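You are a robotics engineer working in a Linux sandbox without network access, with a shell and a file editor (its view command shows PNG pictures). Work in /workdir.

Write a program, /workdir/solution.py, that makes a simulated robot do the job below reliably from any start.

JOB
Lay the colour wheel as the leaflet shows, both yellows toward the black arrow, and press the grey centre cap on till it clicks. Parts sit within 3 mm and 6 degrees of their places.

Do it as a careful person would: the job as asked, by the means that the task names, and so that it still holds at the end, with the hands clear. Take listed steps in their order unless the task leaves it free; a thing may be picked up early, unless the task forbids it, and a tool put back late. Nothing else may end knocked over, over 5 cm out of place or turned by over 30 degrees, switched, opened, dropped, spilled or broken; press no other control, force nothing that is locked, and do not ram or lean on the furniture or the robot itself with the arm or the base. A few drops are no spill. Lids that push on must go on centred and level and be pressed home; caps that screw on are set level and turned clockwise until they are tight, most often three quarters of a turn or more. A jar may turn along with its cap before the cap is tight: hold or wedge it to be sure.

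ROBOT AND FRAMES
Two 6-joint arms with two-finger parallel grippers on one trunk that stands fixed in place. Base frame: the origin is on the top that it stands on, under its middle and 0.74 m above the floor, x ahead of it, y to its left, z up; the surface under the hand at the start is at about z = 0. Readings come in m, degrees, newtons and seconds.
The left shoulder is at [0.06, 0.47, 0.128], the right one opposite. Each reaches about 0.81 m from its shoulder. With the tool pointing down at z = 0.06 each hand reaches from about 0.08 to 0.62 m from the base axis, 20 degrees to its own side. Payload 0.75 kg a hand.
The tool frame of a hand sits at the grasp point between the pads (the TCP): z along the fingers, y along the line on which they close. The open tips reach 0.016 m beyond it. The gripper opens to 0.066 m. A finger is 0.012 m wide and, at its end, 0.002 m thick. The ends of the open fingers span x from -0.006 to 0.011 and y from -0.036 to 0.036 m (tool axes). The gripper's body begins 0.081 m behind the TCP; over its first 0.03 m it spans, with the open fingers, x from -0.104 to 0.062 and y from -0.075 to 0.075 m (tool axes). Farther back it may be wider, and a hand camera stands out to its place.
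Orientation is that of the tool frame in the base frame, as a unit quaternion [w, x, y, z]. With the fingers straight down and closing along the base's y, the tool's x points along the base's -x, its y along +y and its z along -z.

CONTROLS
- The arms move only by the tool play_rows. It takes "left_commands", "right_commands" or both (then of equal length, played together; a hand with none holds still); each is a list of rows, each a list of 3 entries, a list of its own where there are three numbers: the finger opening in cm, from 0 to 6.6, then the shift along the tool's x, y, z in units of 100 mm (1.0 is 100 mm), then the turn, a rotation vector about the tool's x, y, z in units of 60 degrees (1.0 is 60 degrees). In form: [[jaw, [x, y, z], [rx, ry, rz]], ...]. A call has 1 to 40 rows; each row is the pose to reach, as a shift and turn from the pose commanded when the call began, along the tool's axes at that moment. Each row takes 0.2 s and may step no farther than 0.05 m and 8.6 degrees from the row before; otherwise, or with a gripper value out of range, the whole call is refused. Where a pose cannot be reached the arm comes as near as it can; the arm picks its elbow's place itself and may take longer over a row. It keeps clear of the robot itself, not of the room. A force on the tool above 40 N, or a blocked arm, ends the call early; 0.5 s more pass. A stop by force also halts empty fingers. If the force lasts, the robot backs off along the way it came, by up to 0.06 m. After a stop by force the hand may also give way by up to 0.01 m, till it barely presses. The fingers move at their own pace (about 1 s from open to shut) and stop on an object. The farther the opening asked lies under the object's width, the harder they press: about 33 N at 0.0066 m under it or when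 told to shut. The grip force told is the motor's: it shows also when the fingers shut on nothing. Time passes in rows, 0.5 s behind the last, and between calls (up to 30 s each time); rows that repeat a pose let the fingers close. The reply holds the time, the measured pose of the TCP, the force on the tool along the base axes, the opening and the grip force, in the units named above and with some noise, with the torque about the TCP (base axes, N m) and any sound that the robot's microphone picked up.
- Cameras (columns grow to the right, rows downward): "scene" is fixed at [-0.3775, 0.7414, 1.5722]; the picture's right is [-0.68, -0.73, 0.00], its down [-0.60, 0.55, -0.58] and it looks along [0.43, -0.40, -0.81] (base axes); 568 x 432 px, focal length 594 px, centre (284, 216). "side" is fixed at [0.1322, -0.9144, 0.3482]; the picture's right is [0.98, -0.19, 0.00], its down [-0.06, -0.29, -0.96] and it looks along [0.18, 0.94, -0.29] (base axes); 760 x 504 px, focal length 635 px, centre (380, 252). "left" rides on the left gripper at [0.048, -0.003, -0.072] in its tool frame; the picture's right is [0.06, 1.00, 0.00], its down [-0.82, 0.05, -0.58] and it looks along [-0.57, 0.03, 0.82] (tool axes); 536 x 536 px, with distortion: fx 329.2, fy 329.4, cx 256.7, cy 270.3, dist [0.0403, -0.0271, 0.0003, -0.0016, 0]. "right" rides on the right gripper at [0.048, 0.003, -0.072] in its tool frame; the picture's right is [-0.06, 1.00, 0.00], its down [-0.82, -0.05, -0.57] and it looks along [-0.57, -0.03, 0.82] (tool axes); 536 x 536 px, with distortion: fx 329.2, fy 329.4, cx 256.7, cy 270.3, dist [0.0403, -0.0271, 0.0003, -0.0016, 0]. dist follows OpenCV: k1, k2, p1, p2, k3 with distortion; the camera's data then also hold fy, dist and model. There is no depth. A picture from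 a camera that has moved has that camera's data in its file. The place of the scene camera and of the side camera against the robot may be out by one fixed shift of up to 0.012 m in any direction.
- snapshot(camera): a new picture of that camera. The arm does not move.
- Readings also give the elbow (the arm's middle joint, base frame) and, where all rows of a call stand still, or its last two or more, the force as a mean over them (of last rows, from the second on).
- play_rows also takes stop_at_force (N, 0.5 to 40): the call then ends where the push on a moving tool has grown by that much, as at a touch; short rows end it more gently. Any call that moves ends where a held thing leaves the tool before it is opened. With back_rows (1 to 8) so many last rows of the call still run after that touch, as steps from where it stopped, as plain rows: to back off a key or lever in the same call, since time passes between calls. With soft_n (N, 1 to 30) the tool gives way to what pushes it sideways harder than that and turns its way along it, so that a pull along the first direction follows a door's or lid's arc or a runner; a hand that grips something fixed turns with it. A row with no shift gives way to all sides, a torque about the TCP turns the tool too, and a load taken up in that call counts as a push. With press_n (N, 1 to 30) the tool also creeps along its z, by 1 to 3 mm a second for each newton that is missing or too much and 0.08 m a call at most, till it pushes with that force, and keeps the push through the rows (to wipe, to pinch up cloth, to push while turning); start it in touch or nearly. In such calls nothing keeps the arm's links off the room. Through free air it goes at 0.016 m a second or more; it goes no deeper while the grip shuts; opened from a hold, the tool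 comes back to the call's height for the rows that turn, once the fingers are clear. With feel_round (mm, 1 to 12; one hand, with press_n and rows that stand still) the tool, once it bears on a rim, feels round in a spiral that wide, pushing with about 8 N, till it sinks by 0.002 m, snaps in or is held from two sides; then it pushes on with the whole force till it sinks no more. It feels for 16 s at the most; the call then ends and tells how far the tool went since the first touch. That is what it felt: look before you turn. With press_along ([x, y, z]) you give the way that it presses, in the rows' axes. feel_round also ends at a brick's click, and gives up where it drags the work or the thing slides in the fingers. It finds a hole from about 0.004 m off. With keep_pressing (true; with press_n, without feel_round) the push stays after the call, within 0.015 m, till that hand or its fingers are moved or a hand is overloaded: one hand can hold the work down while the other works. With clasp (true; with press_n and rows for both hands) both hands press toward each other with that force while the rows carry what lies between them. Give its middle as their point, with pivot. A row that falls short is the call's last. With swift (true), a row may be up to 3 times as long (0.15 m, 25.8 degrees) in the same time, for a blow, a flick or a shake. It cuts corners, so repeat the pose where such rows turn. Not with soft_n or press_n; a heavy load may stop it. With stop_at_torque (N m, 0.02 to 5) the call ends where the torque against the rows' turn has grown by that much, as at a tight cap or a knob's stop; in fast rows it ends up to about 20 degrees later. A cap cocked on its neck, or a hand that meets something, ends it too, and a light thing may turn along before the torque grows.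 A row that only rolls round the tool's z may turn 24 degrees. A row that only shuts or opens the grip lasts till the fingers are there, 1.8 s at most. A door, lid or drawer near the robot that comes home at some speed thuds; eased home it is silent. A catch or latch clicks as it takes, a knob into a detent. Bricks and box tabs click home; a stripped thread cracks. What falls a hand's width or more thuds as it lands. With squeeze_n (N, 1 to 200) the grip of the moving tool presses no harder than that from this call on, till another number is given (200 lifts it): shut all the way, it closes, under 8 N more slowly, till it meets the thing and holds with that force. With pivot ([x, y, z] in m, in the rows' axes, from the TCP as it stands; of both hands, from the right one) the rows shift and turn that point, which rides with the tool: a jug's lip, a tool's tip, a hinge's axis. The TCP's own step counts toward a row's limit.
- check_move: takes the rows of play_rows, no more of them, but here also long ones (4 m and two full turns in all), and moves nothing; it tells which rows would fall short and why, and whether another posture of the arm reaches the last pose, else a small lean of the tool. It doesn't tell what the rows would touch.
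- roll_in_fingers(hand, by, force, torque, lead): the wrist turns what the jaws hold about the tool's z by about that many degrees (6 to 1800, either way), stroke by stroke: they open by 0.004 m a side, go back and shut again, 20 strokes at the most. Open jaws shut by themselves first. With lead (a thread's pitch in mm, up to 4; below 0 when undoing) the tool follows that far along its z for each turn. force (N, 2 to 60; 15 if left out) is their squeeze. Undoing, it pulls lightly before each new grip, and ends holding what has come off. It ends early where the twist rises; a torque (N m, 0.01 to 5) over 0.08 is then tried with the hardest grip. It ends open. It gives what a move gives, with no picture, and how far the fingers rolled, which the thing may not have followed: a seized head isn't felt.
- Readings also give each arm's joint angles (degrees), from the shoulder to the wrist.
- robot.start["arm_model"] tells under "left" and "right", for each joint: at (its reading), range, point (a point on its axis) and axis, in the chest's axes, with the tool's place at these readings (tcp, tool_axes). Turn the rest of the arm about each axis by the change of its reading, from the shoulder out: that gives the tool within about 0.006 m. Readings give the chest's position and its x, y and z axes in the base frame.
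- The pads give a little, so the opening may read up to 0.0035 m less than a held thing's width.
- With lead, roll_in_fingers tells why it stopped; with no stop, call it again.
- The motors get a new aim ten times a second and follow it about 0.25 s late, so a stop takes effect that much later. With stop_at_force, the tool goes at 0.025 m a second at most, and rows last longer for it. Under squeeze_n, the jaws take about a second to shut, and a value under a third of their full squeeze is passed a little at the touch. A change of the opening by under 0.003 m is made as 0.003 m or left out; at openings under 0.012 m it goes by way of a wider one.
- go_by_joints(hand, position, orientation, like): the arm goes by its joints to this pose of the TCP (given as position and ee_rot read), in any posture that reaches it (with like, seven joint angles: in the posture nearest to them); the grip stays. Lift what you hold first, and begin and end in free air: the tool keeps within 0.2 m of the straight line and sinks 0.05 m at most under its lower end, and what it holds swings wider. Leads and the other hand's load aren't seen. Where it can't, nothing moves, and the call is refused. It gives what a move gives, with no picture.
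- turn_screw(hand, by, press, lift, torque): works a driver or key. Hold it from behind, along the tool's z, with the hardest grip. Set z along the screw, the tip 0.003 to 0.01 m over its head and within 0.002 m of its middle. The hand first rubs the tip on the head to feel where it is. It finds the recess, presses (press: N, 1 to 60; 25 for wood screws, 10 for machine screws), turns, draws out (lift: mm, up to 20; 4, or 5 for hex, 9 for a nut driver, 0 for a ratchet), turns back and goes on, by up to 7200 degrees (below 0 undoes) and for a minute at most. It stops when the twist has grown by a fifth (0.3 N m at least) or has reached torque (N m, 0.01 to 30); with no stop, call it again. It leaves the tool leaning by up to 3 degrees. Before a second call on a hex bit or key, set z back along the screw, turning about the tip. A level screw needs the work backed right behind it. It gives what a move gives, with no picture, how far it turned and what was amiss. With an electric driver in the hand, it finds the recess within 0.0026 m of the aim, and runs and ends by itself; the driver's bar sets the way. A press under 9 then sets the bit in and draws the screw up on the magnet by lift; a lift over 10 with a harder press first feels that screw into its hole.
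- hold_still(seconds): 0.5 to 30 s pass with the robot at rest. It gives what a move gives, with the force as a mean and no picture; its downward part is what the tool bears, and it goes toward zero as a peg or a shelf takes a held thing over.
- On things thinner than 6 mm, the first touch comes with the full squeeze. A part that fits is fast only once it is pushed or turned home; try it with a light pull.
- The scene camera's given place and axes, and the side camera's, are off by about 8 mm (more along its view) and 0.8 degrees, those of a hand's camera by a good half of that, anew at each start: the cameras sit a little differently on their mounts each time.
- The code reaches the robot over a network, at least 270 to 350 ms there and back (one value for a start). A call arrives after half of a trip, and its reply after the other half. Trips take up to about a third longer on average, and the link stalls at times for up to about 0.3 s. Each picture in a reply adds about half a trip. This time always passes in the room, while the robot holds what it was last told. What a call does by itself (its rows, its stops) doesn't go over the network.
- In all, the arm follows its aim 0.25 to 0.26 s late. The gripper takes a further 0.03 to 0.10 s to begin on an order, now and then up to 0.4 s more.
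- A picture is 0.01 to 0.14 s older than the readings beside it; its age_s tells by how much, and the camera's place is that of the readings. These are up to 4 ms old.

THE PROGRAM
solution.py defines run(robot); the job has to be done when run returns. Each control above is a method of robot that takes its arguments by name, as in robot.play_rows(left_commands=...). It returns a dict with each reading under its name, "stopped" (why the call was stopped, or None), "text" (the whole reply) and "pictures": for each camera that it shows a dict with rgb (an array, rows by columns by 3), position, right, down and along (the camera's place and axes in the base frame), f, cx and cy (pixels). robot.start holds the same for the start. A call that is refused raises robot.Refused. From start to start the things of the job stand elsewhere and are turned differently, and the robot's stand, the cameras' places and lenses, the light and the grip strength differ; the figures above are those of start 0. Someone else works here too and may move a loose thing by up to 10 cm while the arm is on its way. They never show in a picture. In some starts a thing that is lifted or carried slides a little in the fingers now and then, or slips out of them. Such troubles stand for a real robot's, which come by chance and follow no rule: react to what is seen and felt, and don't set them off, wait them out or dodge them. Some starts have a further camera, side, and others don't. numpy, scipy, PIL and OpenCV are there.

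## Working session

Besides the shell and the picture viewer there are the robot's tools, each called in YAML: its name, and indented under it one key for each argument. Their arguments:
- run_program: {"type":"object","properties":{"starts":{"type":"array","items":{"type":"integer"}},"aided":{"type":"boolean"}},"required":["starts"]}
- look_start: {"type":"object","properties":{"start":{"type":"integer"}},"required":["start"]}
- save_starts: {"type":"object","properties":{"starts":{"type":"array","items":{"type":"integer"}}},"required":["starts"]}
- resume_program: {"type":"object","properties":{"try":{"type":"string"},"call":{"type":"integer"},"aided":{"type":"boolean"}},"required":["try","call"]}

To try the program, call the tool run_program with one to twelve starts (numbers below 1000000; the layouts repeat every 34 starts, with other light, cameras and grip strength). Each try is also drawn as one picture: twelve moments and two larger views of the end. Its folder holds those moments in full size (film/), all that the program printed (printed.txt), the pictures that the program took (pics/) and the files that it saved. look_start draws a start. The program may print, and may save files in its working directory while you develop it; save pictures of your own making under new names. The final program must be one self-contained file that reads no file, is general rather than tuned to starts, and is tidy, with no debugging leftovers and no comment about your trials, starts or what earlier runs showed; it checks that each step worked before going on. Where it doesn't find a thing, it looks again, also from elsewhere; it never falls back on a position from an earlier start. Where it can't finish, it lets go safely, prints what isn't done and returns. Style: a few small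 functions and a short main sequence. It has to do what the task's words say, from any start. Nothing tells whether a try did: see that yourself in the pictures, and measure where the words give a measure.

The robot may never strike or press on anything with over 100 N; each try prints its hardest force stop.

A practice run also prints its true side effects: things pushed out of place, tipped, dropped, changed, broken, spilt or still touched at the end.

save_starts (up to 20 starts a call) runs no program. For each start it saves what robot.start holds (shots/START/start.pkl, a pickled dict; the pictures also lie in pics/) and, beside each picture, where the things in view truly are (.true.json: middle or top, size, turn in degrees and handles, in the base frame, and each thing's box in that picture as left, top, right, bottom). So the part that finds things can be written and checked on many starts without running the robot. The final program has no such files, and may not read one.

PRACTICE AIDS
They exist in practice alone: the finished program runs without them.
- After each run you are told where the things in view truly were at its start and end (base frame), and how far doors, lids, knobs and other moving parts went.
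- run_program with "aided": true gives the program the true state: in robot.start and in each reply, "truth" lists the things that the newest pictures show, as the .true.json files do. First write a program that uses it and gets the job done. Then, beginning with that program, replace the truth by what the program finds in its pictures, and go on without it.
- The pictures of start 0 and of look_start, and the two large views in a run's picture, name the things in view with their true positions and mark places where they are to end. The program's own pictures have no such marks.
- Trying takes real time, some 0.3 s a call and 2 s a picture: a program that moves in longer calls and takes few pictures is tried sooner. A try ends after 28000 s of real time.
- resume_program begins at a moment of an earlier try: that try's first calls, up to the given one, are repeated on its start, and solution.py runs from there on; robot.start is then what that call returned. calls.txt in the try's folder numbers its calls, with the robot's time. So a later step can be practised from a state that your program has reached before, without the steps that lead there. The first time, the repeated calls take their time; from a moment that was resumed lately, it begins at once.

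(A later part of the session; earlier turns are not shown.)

```bash
cd /workdir && cat src/a_* src/b_* src/c_* src/d_*
```

```text
"""Lay the colour wheel as the leaflet shows and press the centre cap on.

The arms first calibrate themselves on the board's pocket pattern. Every part is then found by its
outline, taken by its knob, dipped into its pocket with one corner first, and checked by the camera.
"""
from collections import namedtuple
from contextlib import suppress
from functools import cache, lru_cache
from itertools import accumulate, compress, count, product

import cv2
import numpy as np
from scipy.optimize import linear_sum_assignment
from scipy.spatial.transform import Rotation

X, Y, Z = np.eye(3)


# ---------------------------------------------------------------- poses (4 x 4; metres, degrees)

def turn(axis, degrees):
    return pose(cv2.Rodrigues(np.asarray(axis) * np.radians(degrees))[0])


def pose(rotation=np.eye(3), position=(0, 0, 0)):
    T = np.eye(4)
    T[:3, :3], T[:3, 3] = rotation, position
    return T


def shift(x=0.0, y=0.0, z=0.0):
    return pose(position=(x, y, z))


def flat(x, y, yaw, z=0.0):
    return shift(x, y, z) @ turn(Z, yaw)


def level(T, z):
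    return flat(*T[:2, 3], yaw_of(T), z)


def inv(T):
    return pose(T[:3, :3].T, -T[:3, :3].T @ T[:3, 3])


def apply(T, points):
    return np.asarray(points) @ T[:3, :3].T + T[:3, 3]


def from_vector(v):
    return shift(*v[:3]) @ turn(v[3:], 1.0)


def to_vector(T):
    return np.r_[T[:3, 3], Rotation.from_matrix(T[:3, :3]).as_rotvec(degrees=True)]


def yaw_of(T):
    return np.degrees(np.arctan2(T[1, 0], T[0, 0]))


def tilt_of(T):
    return np.degrees(np.arccos(np.clip(T[2, 2], -1, 1)))


def wrap(degrees):
    return (degrees + 180) % 360 - 180


def unit(v):
    return v / (np.linalg.norm(v, axis=-1, keepdims=True) + 1e-12)


def distance(A, B):
    """Horizontal distance between two poses."""
    return np.linalg.norm(A[:2, 3] - B[:2, 3])


def slopes(function, x):
    return np.stack([(function(x + 0.05 * e) - function(x - 0.05 * e)) / 0.1 for e in np.eye(len(x))], 1)


def at_height(points, z):
    return np.c_[points, np.full(len(points), z)]


def polar(radius, degrees):
    a = np.radians(np.atleast_1d(degrees))
    return np.c_[np.cos(a), np.sin(a)] * np.reshape(radius, (-1, 1))


def outward(outline):
    """Unit normals of the sides of an anticlockwise outline."""
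    side = unit(np.roll(outline, -1, 0) - outline)
    return np.c_[side[:, 1], -side[:, 0]]


def inset(outline, by):
    after = outward(outline)
    before = np.roll(after, 1, 0)
    return outline - by * (after + before) / (1 + (after * before).sum(1, keepdims=True))


def edges_of(outline, z, step=0.002):
    """Evenly spread points on an outline at height z, each with the direction of its side."""
    edges = []
    for a, b in zip(at_height(outline, z), at_height(np.roll(outline, -1, 0), z)):
        n = max(1, round(np.linalg.norm(b - a) / step))
        edges.append(np.c_[a + np.outer(np.arange(1, n + 1) / (n + 1), b - a), np.tile(unit(b - a), (n, 1))])
    return np.vstack(edges)


def moved(T, edges):
    return np.c_[apply(T, edges[:, :3]), edges[:, 3:] @ T[:3, :3].T]


def facing(edges, eye):
    """Above zero for the edges of upright sides that are turned toward the eye."""
    return np.cross(unit(eye - edges[:, :3]), edges[:, 3:])[:, 2]


def prism(outline, low, high):
    return np.vstack([at_height(outline, low), at_height(outline, high)])


# ---------------------------------------------------------------- the kit

# The board's frame lies on its top, at the pin, with y toward the arrow.
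BOARD_HALF, BOARD_TOP, POCKET_DEPTH, PIN_TOP = 0.1352, 0.022, 0.006, 0.016
CAP_SEAT, TABLE_SLACK = 0.006, 0.009
SQUARE = polar(BOARD_HALF * 2 ** 0.5, [45, 135, 225, 315])
PIN = prism(polar(0.003, range(0, 360, 45)), 0, PIN_TOP)
ARROW = np.array([[0, 0.1245, 0], [-0.002, 0.1235, 0], [0.002, 0.1235, 0], [0, 0.126, 0]])
KNOB = polar(0.00645, range(0, 360, 15))


class Shape:
    """A flat part with a knob. Its frame lies under the knob, with y away from the pin."""
    thick, height, width, grip, yaws = 0.010, 0.027, 0.013, 0.0195, range(0, 360, 6)
    slack = (0.002, 0.001, 0.002, 1, 3, 3)

    def __init__(self, cell, radius, leading):
        self.radius = radius
        self.outline, self.pocket = inset(cell, 0.0027) - [0, radius], inset(cell, 0.0022) - [0, radius]
        self.size = np.linalg.norm(self.outline, axis=1).max()
        self.top, self.foot = edges_of(self.outline, self.thick), edges_of(self.outline, 0)
        self.rim = edges_of(self.pocket, POCKET_DEPTH, 0.003)
        self.body, self.knob = prism(self.outline, 0, self.thick), prism(KNOB, self.thick, self.height)
        self.face = edges_of(inset(self.outline, 0.003), self.thick)[:, :3]
        ways = unit(self.pocket - self.outline)
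        self.corners = [flat(*self.outline[i], np.degrees(np.arctan2(*ways[i, ::-1]))) for i in leading]

    def solids(self, T):
        return [apply(T, self.body), apply(T, self.knob)]

    def edges(self, view, T):
        """The edges that the view can show of this shape at pose T; a pocket hides its foot."""
        eye, foot = view.eye(T), self.foot.copy()
        foot[:, 2] = np.clip(BOARD_TOP - apply(T, foot[:, :3])[:, 2], 0, POCKET_DEPTH) * (T[2, 3] > TABLE_SLACK)
        side = facing(self.top, eye) * (self.thick - foot[:, 2]) * view.lens["f"] / np.linalg.norm(eye)
        body = np.vstack([self.top[(side < 0.7) | (side > 3.5)], foot[side >= 0.7]])
        body = body[view.shows(apply(T, body[:, :3]), [apply(T, self.knob)])]
        knob = cylinder_edges(KNOB, self.thick, self.height - 0.0017, eye)
        return np.vstack([body, knob[view.shows(apply(T, knob[:, :3]))]])


class Cap:
    """The round centre cap with its bevelled top. Its frame lies in its underside."""
    thick, height, width, grip, yaws = 0.013, 0.016, 0.024, 0.009, [0]
    radius, size, slack = 0, width / 2, (0.002, 0.002, 2, 0.01)
    outline = polar(size, range(0, 360, 10))
    top, body = edges_of(outline, thick), prism(outline, 0, height)
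    crown = edges_of(polar(0.009, range(0, 360, 10)), height)
    face = at_height(polar(0.005, range(0, 360, 20)), height)

    def solids(self, T):
        return [apply(T, self.body)]

    def edges(self, view, T):
        eye = view.eye(T)
        edges = cylinder_edges(self.outline, 0, self.thick, eye)
        edges = np.vstack([edges, self.crown]) if np.linalg.norm(eye) < 0.2 else edges
        return edges[view.shows(apply(T, edges[:, :3]))]


def cylinder_edges(circle, low, high, eye):
    near, far = edges_of(circle, low), edges_of(circle, high)
    beside = unit(np.array([-eye[1], eye[0]])) * np.linalg.norm(circle[0])
    sides = [[*(s * beside), z, 0, 0, s] for s in (1, -1) for z in np.linspace(low, high, 7)[1:-1]]
    sides = sides if np.hypot(*eye[:2]) > 0.2 * eye[2] else []
    return np.vstack([near[facing(near, eye) > 0], far[facing(far, eye) < 0], *sides])


KITE = Shape(polar([0, 0.0386, 0.0772, 0.0386], [0, 30, 90, 150]), 0.0363, (1, 3))
TRIANGLE = Shape(polar(0.0772, [30, 90, 150]), 0.0555, (1,))
SEGMENT = Shape(polar([0.0793] + [0.1172] * 5 + [0.0793], [75, 75, 82.5, 90, 97.5, 105, 105]), 0.0915, (0, 1, 5, 6))
CAP = Cap()

# The leaflet's wheel, clockwise from the arrow: each colour's name and hue.
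HUES = {"yellow": 53, "amber": 39, "orange": 23, "scarlet": 9, "red": -1, "magenta": -30, "violet": -78,
        "indigo": -116, "blue": -142, "teal": -180, "green": 134, "lime": 82}
RING = list(HUES)


class Part:
    def __init__(self, colour, kind, shape, clockwise=0, sunk=POCKET_DEPTH):
        self.name, self.colour, self.shape = f"{colour} {kind}", colour, shape
        self.seat = turn(Z, -clockwise) @ shift(0, shape.radius, -sunk)
        self.pose, self.seated, self.tried, self.setbacks = None, False, [], 0


def list_steps():
    """The leaflet's steps: the inner six, the ring of twelve, the cap."""
    kites = [Part(RING[i], "kite", KITE, 30 * i) for i in (0, 4, 8)]
    triangles = [Part(RING[i], "triangle", TRIANGLE, 30 * i) for i in (2, 6, 10)]
    ring = [Part(colour, "segment", SEGMENT, 30 * i) for i, colour in enumerate(RING)]
    return kites + triangles, ring, [Part("grey", "cap", CAP, sunk=-CAP_SEAT)]


# ---------------------------------------------------------------- pictures

class View:
    """A hand camera's picture, the place it was taken from and the pixels that the fingers hide."""

    def __init__(self, picture, place, fingers=()):
        self.lens, self.place = picture, place
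        self.hidden = np.ones(picture["rgb"].shape[:2], np.uint8)
        self.hidden[3:-3, 3:-3] = 0
        for finger in fingers:
            self.hidden = self.blot(self.hidden, self.project(finger), 9)

    @property
    @lru_cache(1)
    def rgb(self):
        return cv2.GaussianBlur(self.lens["rgb"].astype(np.float32), (0, 0), 0.8)

    @property
    @lru_cache(1)
    def pale(self):
        return self.rgb.min(2)

    @property
    @lru_cache(1)
    def contrast(self):
        """The picture in colours scaled so that wood grain and noise count for little."""
        steps = np.vstack([cv2.Sobel(self.rgb, -1, *d)[self.hidden == 0][::7] / 8 for d in ((1, 0), (0, 1))])
        for _ in range(3):
            W = np.linalg.inv(np.linalg.cholesky(steps.T @ steps / len(steps) + 0.15 * np.eye(3)))
            size = np.linalg.norm(steps @ W.T, axis=1)
            steps = steps[size <= np.percentile(size, 88)]
        return (self.rgb @ W.T).astype(np.float32)

    def project(self, points):
        P = apply(inv(self.place), points)
        x, y = (P[..., i] / np.maximum(P[..., 2], 1e-3) for i in (0, 1))
        k1, k2, p1, p2, _ = self.lens["dist"]
        r = np.minimum(x * x + y * y, 2.0)
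        a, b = np.clip(x, -1.5, 1.5), np.clip(y, -1.5, 1.5)
        u = x * (1 + k1 * r + k2 * r * r) + 2 * p1 * a * b + p2 * (r + 2 * a * a)
        v = y * (1 + k1 * r + k2 * r * r) + 2 * p2 * a * b + p1 * (r + 2 * b * b)
        pixels = np.stack([u * self.lens["f"] + self.lens["cx"], v * self.lens["fy"] + self.lens["cy"]], -1)
        return np.clip(pixels, -9000, 9000).astype(np.float32)

    @staticmethod
    def blot(mask, polygon, margin):
        corners = [np.round(polygon).astype(np.int32)]
        return cv2.polylines(cv2.fillPoly(mask.copy(), corners, 1), corners, True, 1, margin)

    def shows(self, points, solids=()):
        """Which points lie in the picture, clear of the fingers and of these convex solids."""
        mask = self.hidden
        for solid in solids:
            mask = self.blot(mask, cv2.convexHull(self.project(solid))[:, 0], 4)
        u, v = np.moveaxis(np.round(self.project(points)).astype(int), -1, 0)
        return mask[v.clip(0, mask.shape[0] - 1), u.clip(0, mask.shape[1] - 1)] == 0

    def eye(self, T):
        """The camera's position in the frame T."""
        return apply(inv(T), self.place[:3, 3])

    def colours(self, points):
        return sample(self.rgb, self.project(points)[None])[0]

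    def from_above(self, image, T, half, pixel):
        """The xy plane of T drawn to scale (columns along x, rows along y), and where it is seen."""
        steps = np.arange(-round(half / pixel), round(half / pixel) + 1) * pixel
        x, y = np.meshgrid(steps, steps)
        points = apply(T, np.dstack([x, y, 0 * x]))
        return sample(image, self.project(points)), self.shows(points)


def sample(image, pixels):
    pixels = np.ascontiguousarray(pixels, np.float32)
    return cv2.remap(image, pixels, None, cv2.INTER_LINEAR, borderMode=cv2.BORDER_REPLICATE)


def find_edges(view, image, edges, reach):
    """For edges (point, direction), the nearest clear step in the image within reach pixels.

    In a grey image the step has to go to dark on the edge's left. Gives the steps' pixels, the
    edges' normals in the picture and whether a step was found."""
    start = view.project(edges[:, :3]).astype(float)
    along = unit(view.project(edges[:, :3] + 5e-4 * edges[:, 3:]) - start)
    left = np.c_[along[:, 1], -along[:, 0]]
    s = np.arange(-reach - 1, reach + 1.01, 0.5)
    line = start[:, None] + left[:, None] * s[:, None]
    profile = sum(sample(image, line + k * along[:, None]) for k in (-1.5, 0, 1.5)) / 3
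    step = profile[:, :-2] - profile[:, 2:]
    step = np.linalg.norm(step, axis=2) if image.ndim == 3 else step
    before, here, after, s = step[:, :-2], step[:, 1:-1], step[:, 2:], s[2:-2]
    merit = np.where((here >= before) & (here >= after), here, 0) * np.exp(-0.7 * (s / reach) ** 2)
    best = np.arange(len(start)), merit.argmax(1)
    bend = np.minimum(before[best] - 2 * here[best] + after[best], -1e-6)
    offset = s[best[1]] + np.clip(0.25 * (before[best] - after[best]) / bend, -0.5, 0.5)
    return start + left * offset[:, None], left, merit[best] > 2.5


def fit(view, image, guess, model, leeway, reaches=(6, 4, 2.5, 1.5)):
    """The pose near the guess that lays a model's edges on the picture's, and the share that fits.

    model(T) gives the edges to be seen at pose T. leeway holds how far the guess may be off:
    sideways and in height (m), in tilt and in yaw (degrees), or along and about each axis.
    In the share, the edges that tell much about the pose count for more."""
    scale = leeway if len(leeway) == 6 else np.repeat(leeway, (2, 1, 2, 1))
    change, share = np.zeros(6), 0.0
    for reach in reaches:
        T = guess @ from_vector(change * scale)
        edges = model(T)
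        if len(edges) < 12:
            return guess, 0.0
        steps, normals, found = find_edges(view, image, moved(T, edges), reach)

        def misses(c):
            return ((view.project(apply(guess @ from_vector(c * scale), edges[:, :3])) - steps) * normals).sum(1)

        J = slopes(misses, change)
        for _ in range(5):
            miss = misses(change)
            weight = found / (1 + (4 * miss / reach) ** 2) ** 2 / (0.4 + reach / 3) ** 2
            change -= np.linalg.solve(J.T @ (J * weight[:, None]) + np.eye(6), J.T @ (weight * miss) + change)
        leverage = (J @ np.linalg.inv(J.T @ J + np.eye(6)) * J).sum(1)
        share = np.average(found & (abs(misses(change)) < 0.8), weights=leverage ** 0.5)
    return guess @ from_vector(change * scale), share


def best_fit(view, image, guess, model, leeway):
    """The best of a fit from close by and of fits from farther off."""
    best = guess, 0.0
    for first in (3, 1, 0):
        found = fit(view, image, guess, model, leeway, (12, 7, 4, 2.5, 2, 1.5)[first:])
        best = found if found[1] > best[1] else best
        if best[1] > 0.93:
            break
    return best


# ---------------------------------------------------------------- the arms

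UPPER_ARM, FOREARM, HAND = 0.3059, 0.3, 0.1997
LOWEST, HIGHEST = np.array([-170, -88, 16, -170, 15, -171]), np.array([170, 79, 162, 170, 122, 171])
OPEN = 0.066
# One finger's outline as the hand camera sees it (tool frame, y from its pad).
FINGER = np.array([[18, 100, -30], [18, 22, -30], [9, 1.5, 16], [9, 0, 16], [-1, 0, 16], [-27, 7, -55],
                   [-27, 100, -55]]) / 1000
# How far an arm may differ from its readings: joint zeros, bending, its base, its camera's mount.
ARM_LEEWAY = np.r_[1.5, 1.5, 1.5, 3, 3, 3, 1, 1, 1, [0.006] * 3, 0.4, 0.4, 0.01, 0.004, 0.004, 0.006, [0.5] * 3]
STIFFNESS = np.radians([63, 220, 320, 50, 115, 7])
QUIVER = np.array([[0.35, 0, 0, 0, 0, 0.3], [0, 0, 0, 0, 0.55, 0], [-0.35, 0, 0, 0, 0, -0.3], [0, 0, 0, 0, -0.55, 0]])
DITHER = np.array([0.65, 2.0, -1.45, 0.7, -0.8, 0.7])


class Stopped(Exception):
    """A move ended before its last row."""


def forward(q):
    elbow = turn(Z, q[0]) @ turn(Y, q[1]) @ shift(z=UPPER_ARM) @ turn(Y, q[2])
    return elbow @ shift(z=FOREARM) @ turn(Z, q[3]) @ turn(Y, q[4]) @ turn(Z, q[5]) @ shift(z=HAND)


def inverse(T):
    """Joint angles for a tool pose in the shoulder's frame; out of reach, the arm is stretched."""
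    wrist = T[:3, 3] - HAND * T[:3, 2]
    elbow = np.arccos(np.clip((wrist @ wrist - UPPER_ARM ** 2 - FOREARM ** 2) / (2 * UPPER_ARM * FOREARM), -1, 1))
    shoulder = (np.arctan2(np.hypot(*wrist[:2]), wrist[2])
                - np.arctan2(FOREARM * np.sin(elbow), UPPER_ARM + FOREARM * np.cos(elbow)))
    q = np.degrees([np.arctan2(wrist[1], wrist[0]), shoulder, elbow])
    W = turn(Y, -q[1] - q[2]) @ turn(Z, -q[0]) @ T
    return np.r_[q, np.degrees([np.arctan2(W[1, 2], W[0, 2]), np.arccos(W[2, 2]), np.arctan2(W[2, 1], -W[2, 0])])]


def short_steps(a, b):
    """Joint angles on the way from a to b, each near enough to the last for one row."""
    for n in count(int(abs(b - a).max() / 8) + 1):
        way = np.linspace(a, b, n + 1)
        steps = np.array([to_vector(inv(forward(p)) @ forward(q)) for p, q in zip(way, way[1:])])
        if np.linalg.norm(steps[:, :3], axis=1).max() < 0.04 and np.linalg.norm(steps[:, 3:], axis=1).max() < 8:
            return way[1:]


def loads(q):
    """The weight on the shoulder, elbow and wrist, as shares of the most they bear."""
    upper, fore, hand = np.sin(np.radians([q[1], q[1] + q[2], q[1] + q[2] + q[4]]))
    return np.array([0.55 * upper + 0.35 * fore + 0.1 * hand, 0.75 * fore + 0.25 * hand, hand])


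def droop(q):
    """By how much the soft joints hang below their command."""
    shoulder, elbow, _ = loads(q)
    return np.array([0, 1.5 * shoulder, 0.55 * elbow, 0, 0, 0])


def friction(q):
    """By how much the moving joints trail their command."""
    return np.array([0.2, 0.3 + 0.7 * loads(q)[0], 0.35, 0.15, 0.3, 0.15])


def drawn_in(q, share):
    """A posture so far on the way to one with the hand high, upright and near the shoulder."""
    return q + share * (np.array([q[0], 5, 88, 0, 87, q[5]]) - q)


def down(x, y, z, yaw, lean=0.0):
    """A tool pose with the fingers down; a lean swings their tips toward the camera's side."""
    return flat(x, y, yaw, z) @ turn(Y, 180 + lean)


def camera_pose(picture):
    axes = np.stack([picture["right"], picture["down"], picture["along"]], 1)
    return pose(Rotation.from_matrix(axes).as_matrix(), picture["position"])


def fingers(tool, gap):
    return [apply(tool, (FINGER + [0, gap / 2, 0]) * [1, side, 1]) for side in (1, -1)]


class Arm:
    """One arm. Joint angles are those of its readings; poses are true ones, once it is calibrated."""

    def __init__(self, robot, hand):
        self.robot, self.hand, self.side = robot, hand, 1 if hand == "left" else -1
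        self.shoulder = shift(0.06, 0.47 * self.side, 0.128)
        self.errors, self.trim, self.jaw = np.zeros(len(ARM_LEEWAY)), np.zeros(6), OPEN
        self.heard = ""
        self.read(robot.start)
        self.mount = inv(self.shoulder @ forward(self.q)) @ camera_pose(robot.start["pictures"][hand])
        self.take_command()

    def bent(self, q, errors):
        bending = errors[6:9] * loads(q)
        return errors[:6] + [0, bending[0], bending[1], 0, bending[2], 0]

    def tool(self, q=None, errors=None):
        q, errors = self.q if q is None else q, self.errors if errors is None else errors
        return self.shoulder @ from_vector(errors[9:15]) @ forward(q + self.bent(q, errors))

    def camera(self, errors=None):
        """The camera's pose in the tool's frame."""
        return self.mount @ from_vector((self.errors if errors is None else errors)[15:])

    def joints(self, T):
        q = inverse(inv(self.shoulder @ from_vector(self.errors[9:15])) @ T)
        return q - self.bent(q - self.errors[:6], self.errors)

    def reaches(self, T):
        q = self.joints(T)
        return bool(np.all((q > LOWEST) & (q < HIGHEST)))

    def read(self, reply):
        w, x, y, z = reply[self.hand + "_ee_rot"]
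        self.q = inverse(inv(self.shoulder) @ pose(Rotation.from_quat([x, y, z, w]).as_matrix(),
                                                   reply[self.hand + "_position"]))
        self.gap, self.reply = reply[self.hand + "_finger_gap"], reply
        self.heard += "".join(line for line in reply["text"].splitlines() if line.startswith("heard"))

    def take_command(self):
        """Rows count from the pose last commanded: make that a known one, where the arm now is."""
        self.command = self.q - droop(self.q)
        T = self.shoulder @ forward(self.command)
        x, y, z, w = Rotation.from_matrix(T[:3, :3]).as_quat()
        with suppress(self.robot.Refused):
            self.read(self.robot.go_by_joints(hand=self.hand, position=T[:3, 3].tolist(), orientation=[w, x, y, z],
                                              like=self.reply[self.hand + "_joint angles"]))

    def play(self, path, **options):
        """Go through these joint angles, a row each, or more rows where the step is long."""
        aims = [self.command] + [q - droop(q) + self.trim for q in path]
        rows = [q for a, b in zip(aims, aims[1:]) for q in short_steps(a, b)]
        for i in range(0, len(rows), 22):
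            steps = [to_vector(inv(forward(self.command)) @ forward(q)) for q in rows[i:i + 22]]
            commands = [[self.jaw * 100, (v[:3] * 10).tolist(), (v[3:] / 60).tolist()] for v in steps]
            self.read(self.robot.play_rows(**{self.hand + "_commands": commands}, **options))
            self.command = rows[i:i + 22][-1]
            if self.reply["stopped"] or "out of reach" in self.reply["text"]:
                reason = self.reply["stopped"] or "out of reach"
                log('STOP', reason, [l for l in self.reply["text"].split("\n") if not l.startswith(("left", "right", "chest", "time")) or "reach" in l], self.q, rows[i:i + 22][-1])
                self.take_command()
                raise Stopped(reason)

    def settle(self, T, within=0.002, tries=4):
        """Go to a pose; a fading dither frees the joints from their friction."""
        q = self.joints(T)
        for _ in range(tries):
            self.play([q + DITHER * (-1) ** (k + 1) * (1 - k / 11) for k in range(12)])
            self.trim = np.clip(self.trim + 0.6 * (q - self.q), -1, 1)
            miss = self.tool()[:3, 3] - T[:3, 3]
            if np.linalg.norm(miss * [1, 1, 0.4]) < within:
                return

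    def slide(self, T, step=0.006):
        """Go straight to a pose nearby, each joint led by its friction."""
        start = self.tool()
        way = to_vector(inv(start) @ T)
        rows = int(max(np.linalg.norm(way[:3]) / step, np.linalg.norm(way[3:]) / 3)) + 2
        path = np.array([self.joints(start @ from_vector(way * share)) for share in np.linspace(0, 1, rows)])
        lead = friction(self.q) * np.clip(np.diff(path, axis=0) * rows / 0.2, -1, 1)
        self.play([*path[1:] + lead, path[-1] + lead[-1], path[-1]])

    def pushing(self, T, held, force):
        """The joint command that has a held thing, at pose T, push with a force (N)."""
        q = self.joints(T @ inv(held))
        levers = np.degrees(slopes(lambda q: (self.tool(q) @ held)[:3, 3], q))
        return q + force @ levers / STIFFNESS

    def wriggle(self, path, sinking):
        """Go along a path in touch with something; the base and the wrist quiver against the friction."""
        lead = friction(self.q) * np.clip(np.diff([self.q, *path], axis=0) / 0.03, -1, 1)
        lead[:, 1] = sinking * friction(self.q)[1]
        self.play([*path + lead + [QUIVER[k % 4] for k in range(len(path))], path[-1]])

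    def set_jaw(self, opening):
        self.jaw = opening
        self.play([self.command + droop(self.q) - self.trim] * 2)

    def look(self):
        picture = self.robot.snapshot(camera=self.hand)["pictures"][self.hand]
        self.q = inverse(inv(self.shoulder) @ camera_pose(picture) @ inv(self.mount))
        return View(picture, self.tool() @ self.camera(), fingers(self.tool(), self.gap))

    def around(self, heading, radius, z, lean=0.0):
        """A pose at a heading (outward from straight ahead) and distance from the shoulder."""
        x, y = self.shoulder[:2, 3] + polar(radius, heading * self.side)[0]
        return down(x, y, z, heading * self.side, lean)

    def swing(self, T):
        """Go to a pose by the joints and come to rest."""
        self.play([self.joints(T)] * 3)

    def rise(self):
        """From low over the table, draw the hand up and in, and away from the trunk."""
        if self.tool()[2, 3] < 0.15:
            self.play([drawn_in(np.r_[np.clip(self.q[0], -60, 60), self.q[1:]], 0.7)])

    def park(self):
        self.swing(self.around(30, 0.28, 0.3, 15))
```

```bash
cd /workdir && cat src/e_* src/f_* src/g_*
```

```text
# ---------------------------------------------------------------- the board and the calibration

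BOARD_LEEWAY = (0.003, 0.001, 0.3, 1)


class Board:
    def __init__(self, parts):
        self.parts, self.pose = parts, None

    def edges(self, view, T, solids=()):
        """Edges from the pale top to something darker: its sides, the pockets, the parts in them."""
        eye, seated = view.eye(T), [p for p in self.parts if p.seated]
        rims, tops = [edges_of(SQUARE[::-1], 0, 0.005)], [np.zeros((0, 6))]
        for part in self.parts:
            rim, top = moved(part.seat, part.shape.rim), moved(part.seat, part.shape.top[::2])
            rims.append(rim[facing(rim, eye) > 0.1] if part.seated else rim)
            tops.append(top[(facing(top, eye) < 0) & part.seated])
        rims, tops = np.vstack(rims), np.vstack(tops)
        solids = [*solids, apply(T, PIN)] + [apply(T @ p.seat, p.shape.knob) for p in seated]
        above = [apply(T @ p.seat, at_height(inset(p.shape.outline, 0.001), p.shape.thick)) for p in seated]
        return np.vstack([rims[view.shows(apply(T, rims[:, :3]), solids + above)],
                          tops[view.shows(apply(T, tops[:, :3]), solids)]])

    def refine(self, view, T, share, solids=()):
        """Between seated parts the top lies in shadow; there a poor fit is bettered by the colours."""
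        if share > 0.65 or not any(part.seated for part in self.parts):
            return T, share
        found = fit(view, view.contrast, T, lambda T: self.edges(view, T, solids), BOARD_LEEWAY, (2.5, 1.5))
        return found if found[1] > share else (T, share)

    def follow(self, view, solids):
        """The board's pose, if it has moved little, and the share of its edges that fit."""
        T, share = best_fit(view, view.pale, self.pose, lambda T: self.edges(view, T, solids), BOARD_LEEWAY)
        return self.refine(view, T, share, solids)

    def pattern(self, yaw, pixel):
        """The pockets as a template, dark on pale."""
        half = round(0.128 / pixel)
        image = np.ones((2 * half + 1,) * 2, np.float32)
        for part in self.parts:
            corners = apply(turn(Z, yaw) @ part.seat, at_height(part.shape.pocket, 0))[:, :2] / pixel + half
            cv2.fillPoly(image, [np.round(corners * 16).astype(np.int32)], 0, cv2.LINE_8, 4)
        image -= cv2.GaussianBlur(image, (0, 0), 4)
        return image / np.linalg.norm(image)

    def search(self, view, guess, reach, yaws, scales=(1.0,)):
        """Match the pockets' pattern within reach of the guess, then fit all edges to the picture."""
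        pixel, best = 0.002, (-np.inf, guess)
        for scale in scales:
            image, seen = view.from_above(view.pale, guess, (0.128 + reach) * scale, pixel * scale)
            image, seen = np.log(image + 20), seen.astype(np.float32)
            around = cv2.GaussianBlur(image * seen, (0, 0), 4) / (cv2.GaussianBlur(seen, (0, 0), 4) + 1e-3)
            image = (image - around) * seen
            for yaw in yaws:
                scores = cv2.matchTemplate(image, self.pattern(yaw, pixel), cv2.TM_CCORR)
                _, score, _, at = cv2.minMaxLoc(scores)
                if score > best[0]:
                    T = guess @ flat(*(np.array(at) - (len(scores) - 1) / 2) * pixel * scale, yaw)
                    T[:3, 3] += (T[:3, 3] - view.place[:3, 3]) * (1 / scale - 1)
                    best = score, T
        leeway, reaches = (0.01, 0.01, 5, 5), (8, 6, 4, 3, 2, 1.5)
        T, share = fit(view, view.pale, best[1], lambda T: self.edges(view, T), leeway, reaches)
        return self.refine(view, T, share)


def find_board(arm, board):
    """Find the pockets; their pattern tells the board's turn up to a third of a circle."""
    for x, y, yaw in ((0.24, 0, 0), (0.25, 0.1, -15), (0.2, -0.05, 0), (0.33, 0.15, -30), (0.15, 0.15, 0)):
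        arm.swing(down(x, y * arm.side, 0.27, yaw * arm.side, 5))
        view = arm.look()
        T, share = board.search(view, flat(x + 0.12, 0, 0, BOARD_TOP), 0.24, range(0, 120, 3), (0.93, 1, 1.07))
        if share > 0.5:
            board.pose = T
            return True
    return False


def board_viewpoints(arm, board, number):
    """Reachable places to see the board from, as unlike one another as can be, in a short round."""
    toward = unit((arm.shoulder[:3, 3] - board.pose[:3, 3]) * [1, 1, 0])
    choices = []
    for yaw, lean, roll, far in product(range(0, 360, 20), (-12, 8, 28), (-18, 0, 18), (0.11, 0.2)):
        T = down(0, 0, 0, yaw, lean) @ turn(X, roll)
        T[:3, 3] = board.pose[:3, 3] + 0.04 * toward - far * (T[:3, :3] @ unit(np.array([-0.45, 0, 0.9])))
        if arm.reaches(T) and arm.joints(T)[2] > 35 and T[2, 3] > 0.105 and T[0, 3] < board.pose[0, 3] + 0.03:
            choices.append(arm.joints(T))
    chosen = [arm.q]
    while choices and len(chosen) <= number:
        gaps = np.linalg.norm((np.array(choices)[:, None] - chosen) * [3, 3, 2, 3, 3, 1], axis=2).min(1)
        chosen.append(choices.pop(gaps.argmax()))
    return sorted(chosen[1:], key=lambda q: q[5])


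def fingertips(views):
    """Inner columns and top rows of the open fingers: the two patches that stay dark in all views."""
    bright = np.percentile([view.rgb[..., 0].copy() for view in views], 80, axis=0)
    dark = cv2.morphologyEx((bright < 0.45 * np.median(bright[:150])).astype(np.uint8), cv2.MORPH_OPEN, np.ones((3, 3)))
    boxes = cv2.connectedComponentsWithStats(dark)[2][1:].tolist()
    left, right = sorted(sorted(boxes, key=lambda box: -box[4])[:2])
    return np.array([left[0] + left[2], right[0], left[1], right[1]]) - 0.5


def solve_errors(arm, board, sightings, tips, board_known):
    """Fit the arm's errors and the board's place to sightings (joint angles, board in the camera).

    Gives by how much each sighting is missed, as a multiple of the usual scatter."""
    start, probe = flat(*board.pose[:2, 3], yaw_of(board.pose), BOARD_TOP), sightings[0][2]

    def place(x):
        return start @ flat(x[0] / 100, x[1] / 100, x[2])

    def misses(x):
        errors = x[3:] * ARM_LEEWAY
        camera = arm.camera(errors)
        found = [to_vector(inv(arm.tool(q, errors)) @ place(x) @ inv(camera @ seen)) / np.repeat([4e-4, 0.08], 3)
                 for q, seen, _ in sightings] + [x[3:], x[:3] * (30 if board_known else 0.1)]
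        if tips is not None:
            right, left = (probe.project(finger) for finger in fingers(probe.place @ inv(camera), OPEN))
            found.append(([left[4, 0], right[4, 0], left[3, 1], right[3, 1]] - tips) / 1.5)
        return np.concatenate(found)

    x = np.r_[0, 0, 0, arm.errors / ARM_LEEWAY]
    for _ in range(5):
        miss, weight = misses(x), np.ones(len(misses(x)))
        weight[:6 * len(sightings)] = (1 + miss[:6 * len(sightings)] ** 2 / 9) ** -0.5
        x -= np.linalg.lstsq(slopes(misses, x) * weight[:, None], miss * weight, rcond=None)[0]
    arm.errors, board.pose = x[3:] * ARM_LEEWAY, place(x)
    return np.linalg.norm(misses(x)[:6 * len(sightings)].reshape(-1, 6), axis=1)


def view_from(arm, q):
    arm.play([q])
    arm.settle(arm.tool(q), tries=1)
    return arm.look()


def calibrate(arm, board, board_known):
    """Learn where the arm and its camera truly are from many views of the board, if these agree."""
    sightings, views = [], []
    for q in board_viewpoints(arm, board, 12):
        views.append(view_from(arm, q))
        T, share = board.search(views[-1], board.pose, 0.06, range(-9, 10, 3), (0.88, 0.94, 1, 1.06, 1.12))
        if share > 0.5:
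            sightings.append((arm.q, inv(views[-1].place) @ T, views[-1]))
            solve_errors(arm, board, sightings, None, board_known)
    if len(sightings) < 6:
        return None
    misses = solve_errors(arm, board, sightings, fingertips(views), board_known)
    log('solved', misses.round())
    return sightings if np.sum(misses > 8) <= 1 else None


def turn_to_arrow(board, sightings):
    """Of the three turns that fit the pockets, take the one with the black arrow ahead."""
    def darkness(third):
        shades = []
        for _, seen, view in sightings:
            T = view.place @ seen @ turn(Z, third)
            arrow, beside = apply(T, ARROW), apply(T, ARROW + [0.035, 0, 0])
            if view.shows(np.vstack([arrow, beside])).all():
                shades.append(1 - view.colours(arrow).mean() / view.colours(beside).mean())
        return np.median(shades) if shades else 0.25

    board.pose = board.pose @ turn(Z, max((0, 120, 240), key=darkness))


# ---------------------------------------------------------------- finding the parts

Sighting = namedtuple("Sighting", "shape pose weight doubts")
PIXEL = 0.002


def locate(view, shape, guess, leeway=(0.002, 0.003, 3, 3)):
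    """The shape's pose near a guess, and the share of its edges that fit."""
    return best_fit(view, view.contrast, guess, lambda T: shape.edges(view, T), leeway)


def edge_field(view, plane, half):
    """For each place on a plane, the doubled direction of the edge there, if there is one."""
    image, seen = view.from_above(view.contrast, plane, half, PIXEL / 2)
    image = cv2.GaussianBlur(image, (0, 0), 1)
    gx, gy = (cv2.Sobel(image, -1, *d) / 8 for d in ((1, 0), (0, 1)))
    xx, yy, xy = (gx * gx).sum(2), (gy * gy).sum(2), (gx * gy).sum(2)
    field = np.dstack([yy - xx, -2 * xy]) * (seen / (xx + yy + 9))[..., None]
    return np.ascontiguousarray(cv2.GaussianBlur(field, (0, 0), 1)[::2, ::2], np.float32)


def outline_matches(field, shape, yaws, least, number):
    """The best few places (x, y from the field's middle, yaw, score) for the shape's top outline."""
    half = int(shape.size / PIXEL) + 1
    padded, scores = np.pad(field, ((half, half), (half, half), (0, 0))), []
    for yaw in yaws:
        edges, template = moved(turn(Z, yaw), shape.top), np.zeros((2 * half + 1, 2 * half + 1, 2), np.float32)
        column, row = (np.round(edges[:, :2] / PIXEL).astype(int) + half).T
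        np.add.at(template, (row, column), np.c_[edges[:, 3] ** 2 - edges[:, 4] ** 2, 2 * edges[:, 3] * edges[:, 4]])
        scores.append(cv2.matchTemplate(padded, template, cv2.TM_CCORR) / len(edges))
    scores = np.array(scores)
    best = scores.max(0)
    peaks = np.argwhere((best == cv2.dilate(best, np.ones((7, 7)))) & (best > least))
    peaks = sorted(peaks.tolist(), key=lambda at: -best[tuple(at)])[:number]
    middle = (len(field) - 1) / 2
    return [((c - middle) * PIXEL, (r - middle) * PIXEL, yaws[scores[:, r, c].argmax()], best[r, c]) for r, c in peaks]


@cache
def printed(word):
    """A segment's label as it is printed, in pixels of half a millimetre."""
    ink = cv2.putText(np.zeros((140, 700), np.uint8), word.upper(), (10, 100), cv2.FONT_HERSHEY_SIMPLEX, 3, 255, 10)
    x, y, w, h = cv2.boundingRect(ink)
    across = min(39, round(9.5 * w / h))
    up = round(0.88 * across * h / w)
    ink = cv2.resize(ink[y:y + h, x:x + w], (2 * across + 1, 2 * up + 1), interpolation=cv2.INTER_AREA)
    ink = cv2.GaussianBlur(np.pad(ink.astype(np.float32), ((12 - up,), (43 - across,))), (0, 0), 1.6)
    return -ink if word in ("yellow", "amber", "orange", "lime") else ink


def read_label(view, T):
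    """How much the label of the segment at pose T looks like each colour's name."""
    x, y = np.meshgrid(0.0004 + np.arange(43, -44, -1) / 2000, 0.014 + np.arange(-12, 13) / 2000)
    points = apply(T, np.dstack([x, y, 0 * x + SEGMENT.thick]))
    seen = view.shows(points, [apply(T, SEGMENT.knob)])

    def letters(image):
        image = image - image[seen].sum() / max(1, seen.sum())
        return unit((image - 0.7 * (image * seen).mean(1, keepdims=True))[seen])

    label = letters(sample(view.rgb.mean(2), view.project(points)))
    return {word: seen.mean() * (label @ letters(printed(word))) for word in RING}


def doubts_about(view, shape, T):
    """For each colour, how much speaks against it; None if no such thing lies at pose T."""
    points = apply(T, shape.face)
    colours = view.colours(points)[view.shows(points)]
    if len(colours) < 0.3 * len(points):
        return None
    r, g, b = face = np.median(colours, 0)
    shading = np.clip(colours @ face / (face @ face + 1), 0.8, 1.25)
    if np.median(np.linalg.norm(colours - np.outer(shading, face), axis=1)) > 0.14 * np.linalg.norm(face):
        return None
    if shape is CAP:
        grey = np.ptp(face) < 0.25 * face.max() and 0.3 < face.max() / np.median(view.rgb[:200, :, 0]) < 1.1
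        return {"grey": 0.0} if grey else None
    knob = apply(T, [[0, 0, shape.height]])
    if view.shows(knob)[0] and np.linalg.norm(view.colours(knob) - face) < 25:
        return None
    hue, clipped = np.degrees(np.arctan2(3 ** 0.5 * (g - b), 2 * r - g - b)), face.max() > 248
    label = read_label(view, T) if shape is SEGMENT else dict.fromkeys(RING, 0)
    slack = {colour: (16 if clipped else 9) if -10 < HUES[colour] < 60 else 18 for colour in RING}
    return {colour: min(12, (wrap(hue - HUES[colour]) / slack[colour]) ** 2) + 8 * (max(label.values()) - label[colour])
            for colour in RING}


def has_knob(view, sighting):
    """An empty pocket or the grain of the wood may have a part's outline, but no knob."""
    def knob(T):
        return cylinder_edges(KNOB, Shape.thick, Shape.height - 0.0017, view.eye(T))

    if sighting.shape is CAP:
        return True
    return fit(view, view.contrast, sighting.pose, knob, (0.001, 0.001, 1, 1), (3, 1.5))[1] > 0.6


def sightings_in(view, shapes, around, reach, yaws=None, leeway=(0.005, 0.004, 0.7, 5), least=0.5):
    """Things of these shapes that lie within reach of a pose, in its plane."""
    found, fields = [], {}
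    for shape in shapes:
        if shape.thick not in fields:
            fields[shape.thick] = edge_field(view, around @ shift(z=shape.thick), reach + max(s.size for s in shapes))
        matches = outline_matches(fields[shape.thick], shape, yaws or shape.yaws, least, 4 + int(40 * reach))
        for x, y, yaw, score in matches:
            T = around @ flat(x, y, yaw)
            if max(abs(x), abs(y)) > reach or doubts_about(view, shape, T) is None:
                continue
            pixels = 0.0016 * view.lens["f"] / np.linalg.norm(view.eye(T))
            reaches = (1 + 2 * pixels, 1 + pixels, 2, 1.5)
            T, share = fit(view, view.contrast, T, lambda T: shape.edges(view, T), leeway, reaches)
            doubts = doubts_about(view, shape, T)
            if share > 0.5 and doubts:
                found.append(Sighting(shape, T, score * share, doubts))
    return found


# ---------------------------------------------------------------- the table as a whole

LEAFLET_HALF, LEAFLET_HEIGHT, LEAFLET_LEAN, MAST_LEAN = 0.21, 0.3, 28, 22
SURVEY = ([(heading, 0.44, 0.27, 8) for heading in (-62, -43, -24, -5, 14)]
          + [(heading, 0.33, 0.28, 12) for heading in (18, -8, -34, -60, -86)]
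          + [(heading, 0.23, 0.27, 18) for heading in (-95, -60, -25, 10)])


def column(x, y, radius, height):
    return np.vstack([at_height(polar(radius, range(0, 360, 15)) + [x, y], z) for z in np.arange(0, height, 0.02)])


class Table:
    """All that is known of the scene."""

    def __init__(self, robot):
        self.steps = list_steps()
        self.parts = sum(self.steps, [])
        self.board = Board(self.parts[:-1])
        self.arms = [Arm(robot, hand) for hand in ("left", "right")]
        self.leaflet, self.grip, self.working = None, None, list(self.arms)
        bases = [column(*arm.shoulder[:2, 3], *size) for arm in self.arms for size in ((0.1, 0.03), (0.087, 0.2))]
        mast = apply(shift(0.035) @ turn(Y, -MAST_LEAN), column(0, 0, 0.028, 0.4))
        self.obstacles = np.vstack([column(0, 0, 0.055, 0.05), mast[mast[:, 2] > 0.05], *bases])

    def use(self, arm):
        """Have the other arm wait out of the way."""
        for other in self.working:
            if other is not arm:
                other.rise()
                other.park()
        self.working = [arm]

    def find_leaflet(self, views):
        """The leaflet leans back behind the board; its foot is a white line on the table."""
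        middle, pixel, white, seen = shift(*self.board.pose[:2, 3] + [0.21, 0]), 0.004, 0, 0
        for view in views:
            image, shown = view.from_above(view.pale / (view.rgb.max(2) + 1), middle, 0.36, pixel)
            white, seen = white + ((image > 0.7) - 0.5) * shown, seen + shown

        def match(yaw):
            strip = np.zeros((121, 121), np.float32)
            for front, beyond, value in ((-0.016, 0.02, -1), (0, 0, 1.5)):
                corners = np.c_[[front, 0.012, 0.012, front], np.array([-1, -1, 1, 1]) * (LEAFLET_HALF + beyond)]
                corners = apply(turn(Z, yaw), at_height(corners, 0))[:, :2] / pixel + 60
                cv2.fillPoly(strip, [np.round(corners).astype(np.int32)], value)
            _, score, _, at = cv2.minMaxLoc(cv2.matchTemplate(np.float32(white / (seen + 1)), strip, cv2.TM_CCORR))
            return score, *(np.array(at) - 30) * pixel, yaw

        self.leaflet = middle @ flat(*max(map(match, range(-30, 31, 2)))[1:])
        sheet = list(product([0], np.linspace(-1, 1, 29) * LEAFLET_HALF, np.linspace(0, LEAFLET_HEIGHT, 21)))
        self.obstacles = np.vstack([self.obstacles, apply(self.leaflet @ turn(Y, LEAFLET_LEAN), sheet)])

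    def behind_leaflet(self, view, T):
        corners = list(product([0], [-LEAFLET_HALF, LEAFLET_HALF], [0.004, LEAFLET_HEIGHT]))
        sheet = apply(self.leaflet @ turn(Y, LEAFLET_LEAN + 5), corners)
        return apply(inv(self.leaflet), T[:3, 3])[0] > 0 and not view.shows(T[None, :3, 3], [sheet])[0]

    def over_board(self, T):
        return abs(apply(inv(self.board.pose), T[:3, 3])[:2]).max() < BOARD_HALF

    def loose(self):
        return [part for part in self.parts if not part.seated]

    def on_table(self, view):
        """The loose things that a view shows on the table top."""
        ahead = view.place[:3, 3] - view.place[:3, 2] * view.place[2, 3] / view.place[2, 2]
        shapes = list(dict.fromkeys(part.shape for part in self.loose()))
        found = sightings_in(view, shapes, shift(*ahead[:2]), 0.25)
        found = [s for s in found if s.weight > 0.45 and has_knob(view, s)]
        return [s for s in found if not self.over_board(s.pose) and not self.behind_leaflet(view, s.pose)]

    def on_board(self, view, shape, plane, reach=BOARD_HALF + 0.02):
        """The loose things of this shape that a view shows on the board, in about this plane."""
        taken = [self.board.pose @ part.seat for part in self.parts if part.seated]
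        found = sightings_in(view, [shape], plane, reach, leeway=(0.005, 0.008, 8, 5), least=0.4)
        found = [s for s in found if all(np.linalg.norm((s.pose - T)[:3, 3]) > 0.012 for T in taken)]
        return [s for s in found if has_knob(view, s)]

    def aslant(self, view, shape):
        """The loose things of this shape that a view shows leaning on a knob or on the board's edge."""
        spots, found = np.linspace(-0.14, 0.14, 6), []
        for x, y, heading in product(spots, spots, range(0, 360, 45)):
            plane = self.board.pose @ flat(x, y, heading, 0.01 if max(abs(x), abs(y)) < BOARD_HALF else -0.01)
            if view.shows(plane[None, :3, 3])[0]:
                found += self.on_board(view, shape, plane @ turn(Y, 22), 0.033)
        return [s for s in found if s.weight > 0.4]

    def identify(self, sightings):
        """Merge the sightings; for each loose part that is among them, the pose that suits it best."""
        groups, parts = [], self.loose()
        for s in sorted(sightings, key=lambda s: -s.weight):
            group = next((g for g in groups if distance(g[0].pose, s.pose) < 0.022), None)
            if group is None:
                groups.append([s])
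            elif group[0].shape is s.shape:
                group.append(s)

        def merit(part, group):
            if group[0].shape is not part.shape:
                return 0
            weights = [s.weight for s in group]
            doubt = np.average([s.doubts[part.colour] for s in group], weights=weights)
            expected = part.pose is not None and distance(part.pose, group[0].pose) < 0.015
            return max(0, 8 * max(weights) + min(2, sum(weights)) + 2 * expected - 1 - doubt)

        merits = np.array([[merit(part, group) for group in groups] for part in parts])
        pairs = zip(*linear_sum_assignment(merits, maximize=True))
        return {parts[i]: groups[j][0].pose for i, j in pairs if merits[i, j] > 0}

    def look_around(self, arm, aside=0, near=None):
        """Views of all that lies within the arm's reach, or of what lies near a pose."""
        self.use(arm)
        places, views = [arm.around(*place) @ turn(Z, aside) for place in SURVEY], []
        if near is not None:
            places = sorted(places, key=lambda T: distance(T @ shift(-0.04), near))[:5]
        arm.rise()
        for T in filter(arm.reaches, places):
            arm.swing(T)
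            views.append(arm.look())
        return views

    def look_at_board(self):
        """Views of the board from several sides, by the arm that is nearer to it."""
        arm = min(self.arms, key=lambda arm: distance(arm.shoulder, self.board.pose))
        self.use(arm)
        arm.rise()
        for q in board_viewpoints(arm, self.board, 5):
            arm.play([q] * 3)
            yield arm.look()
```

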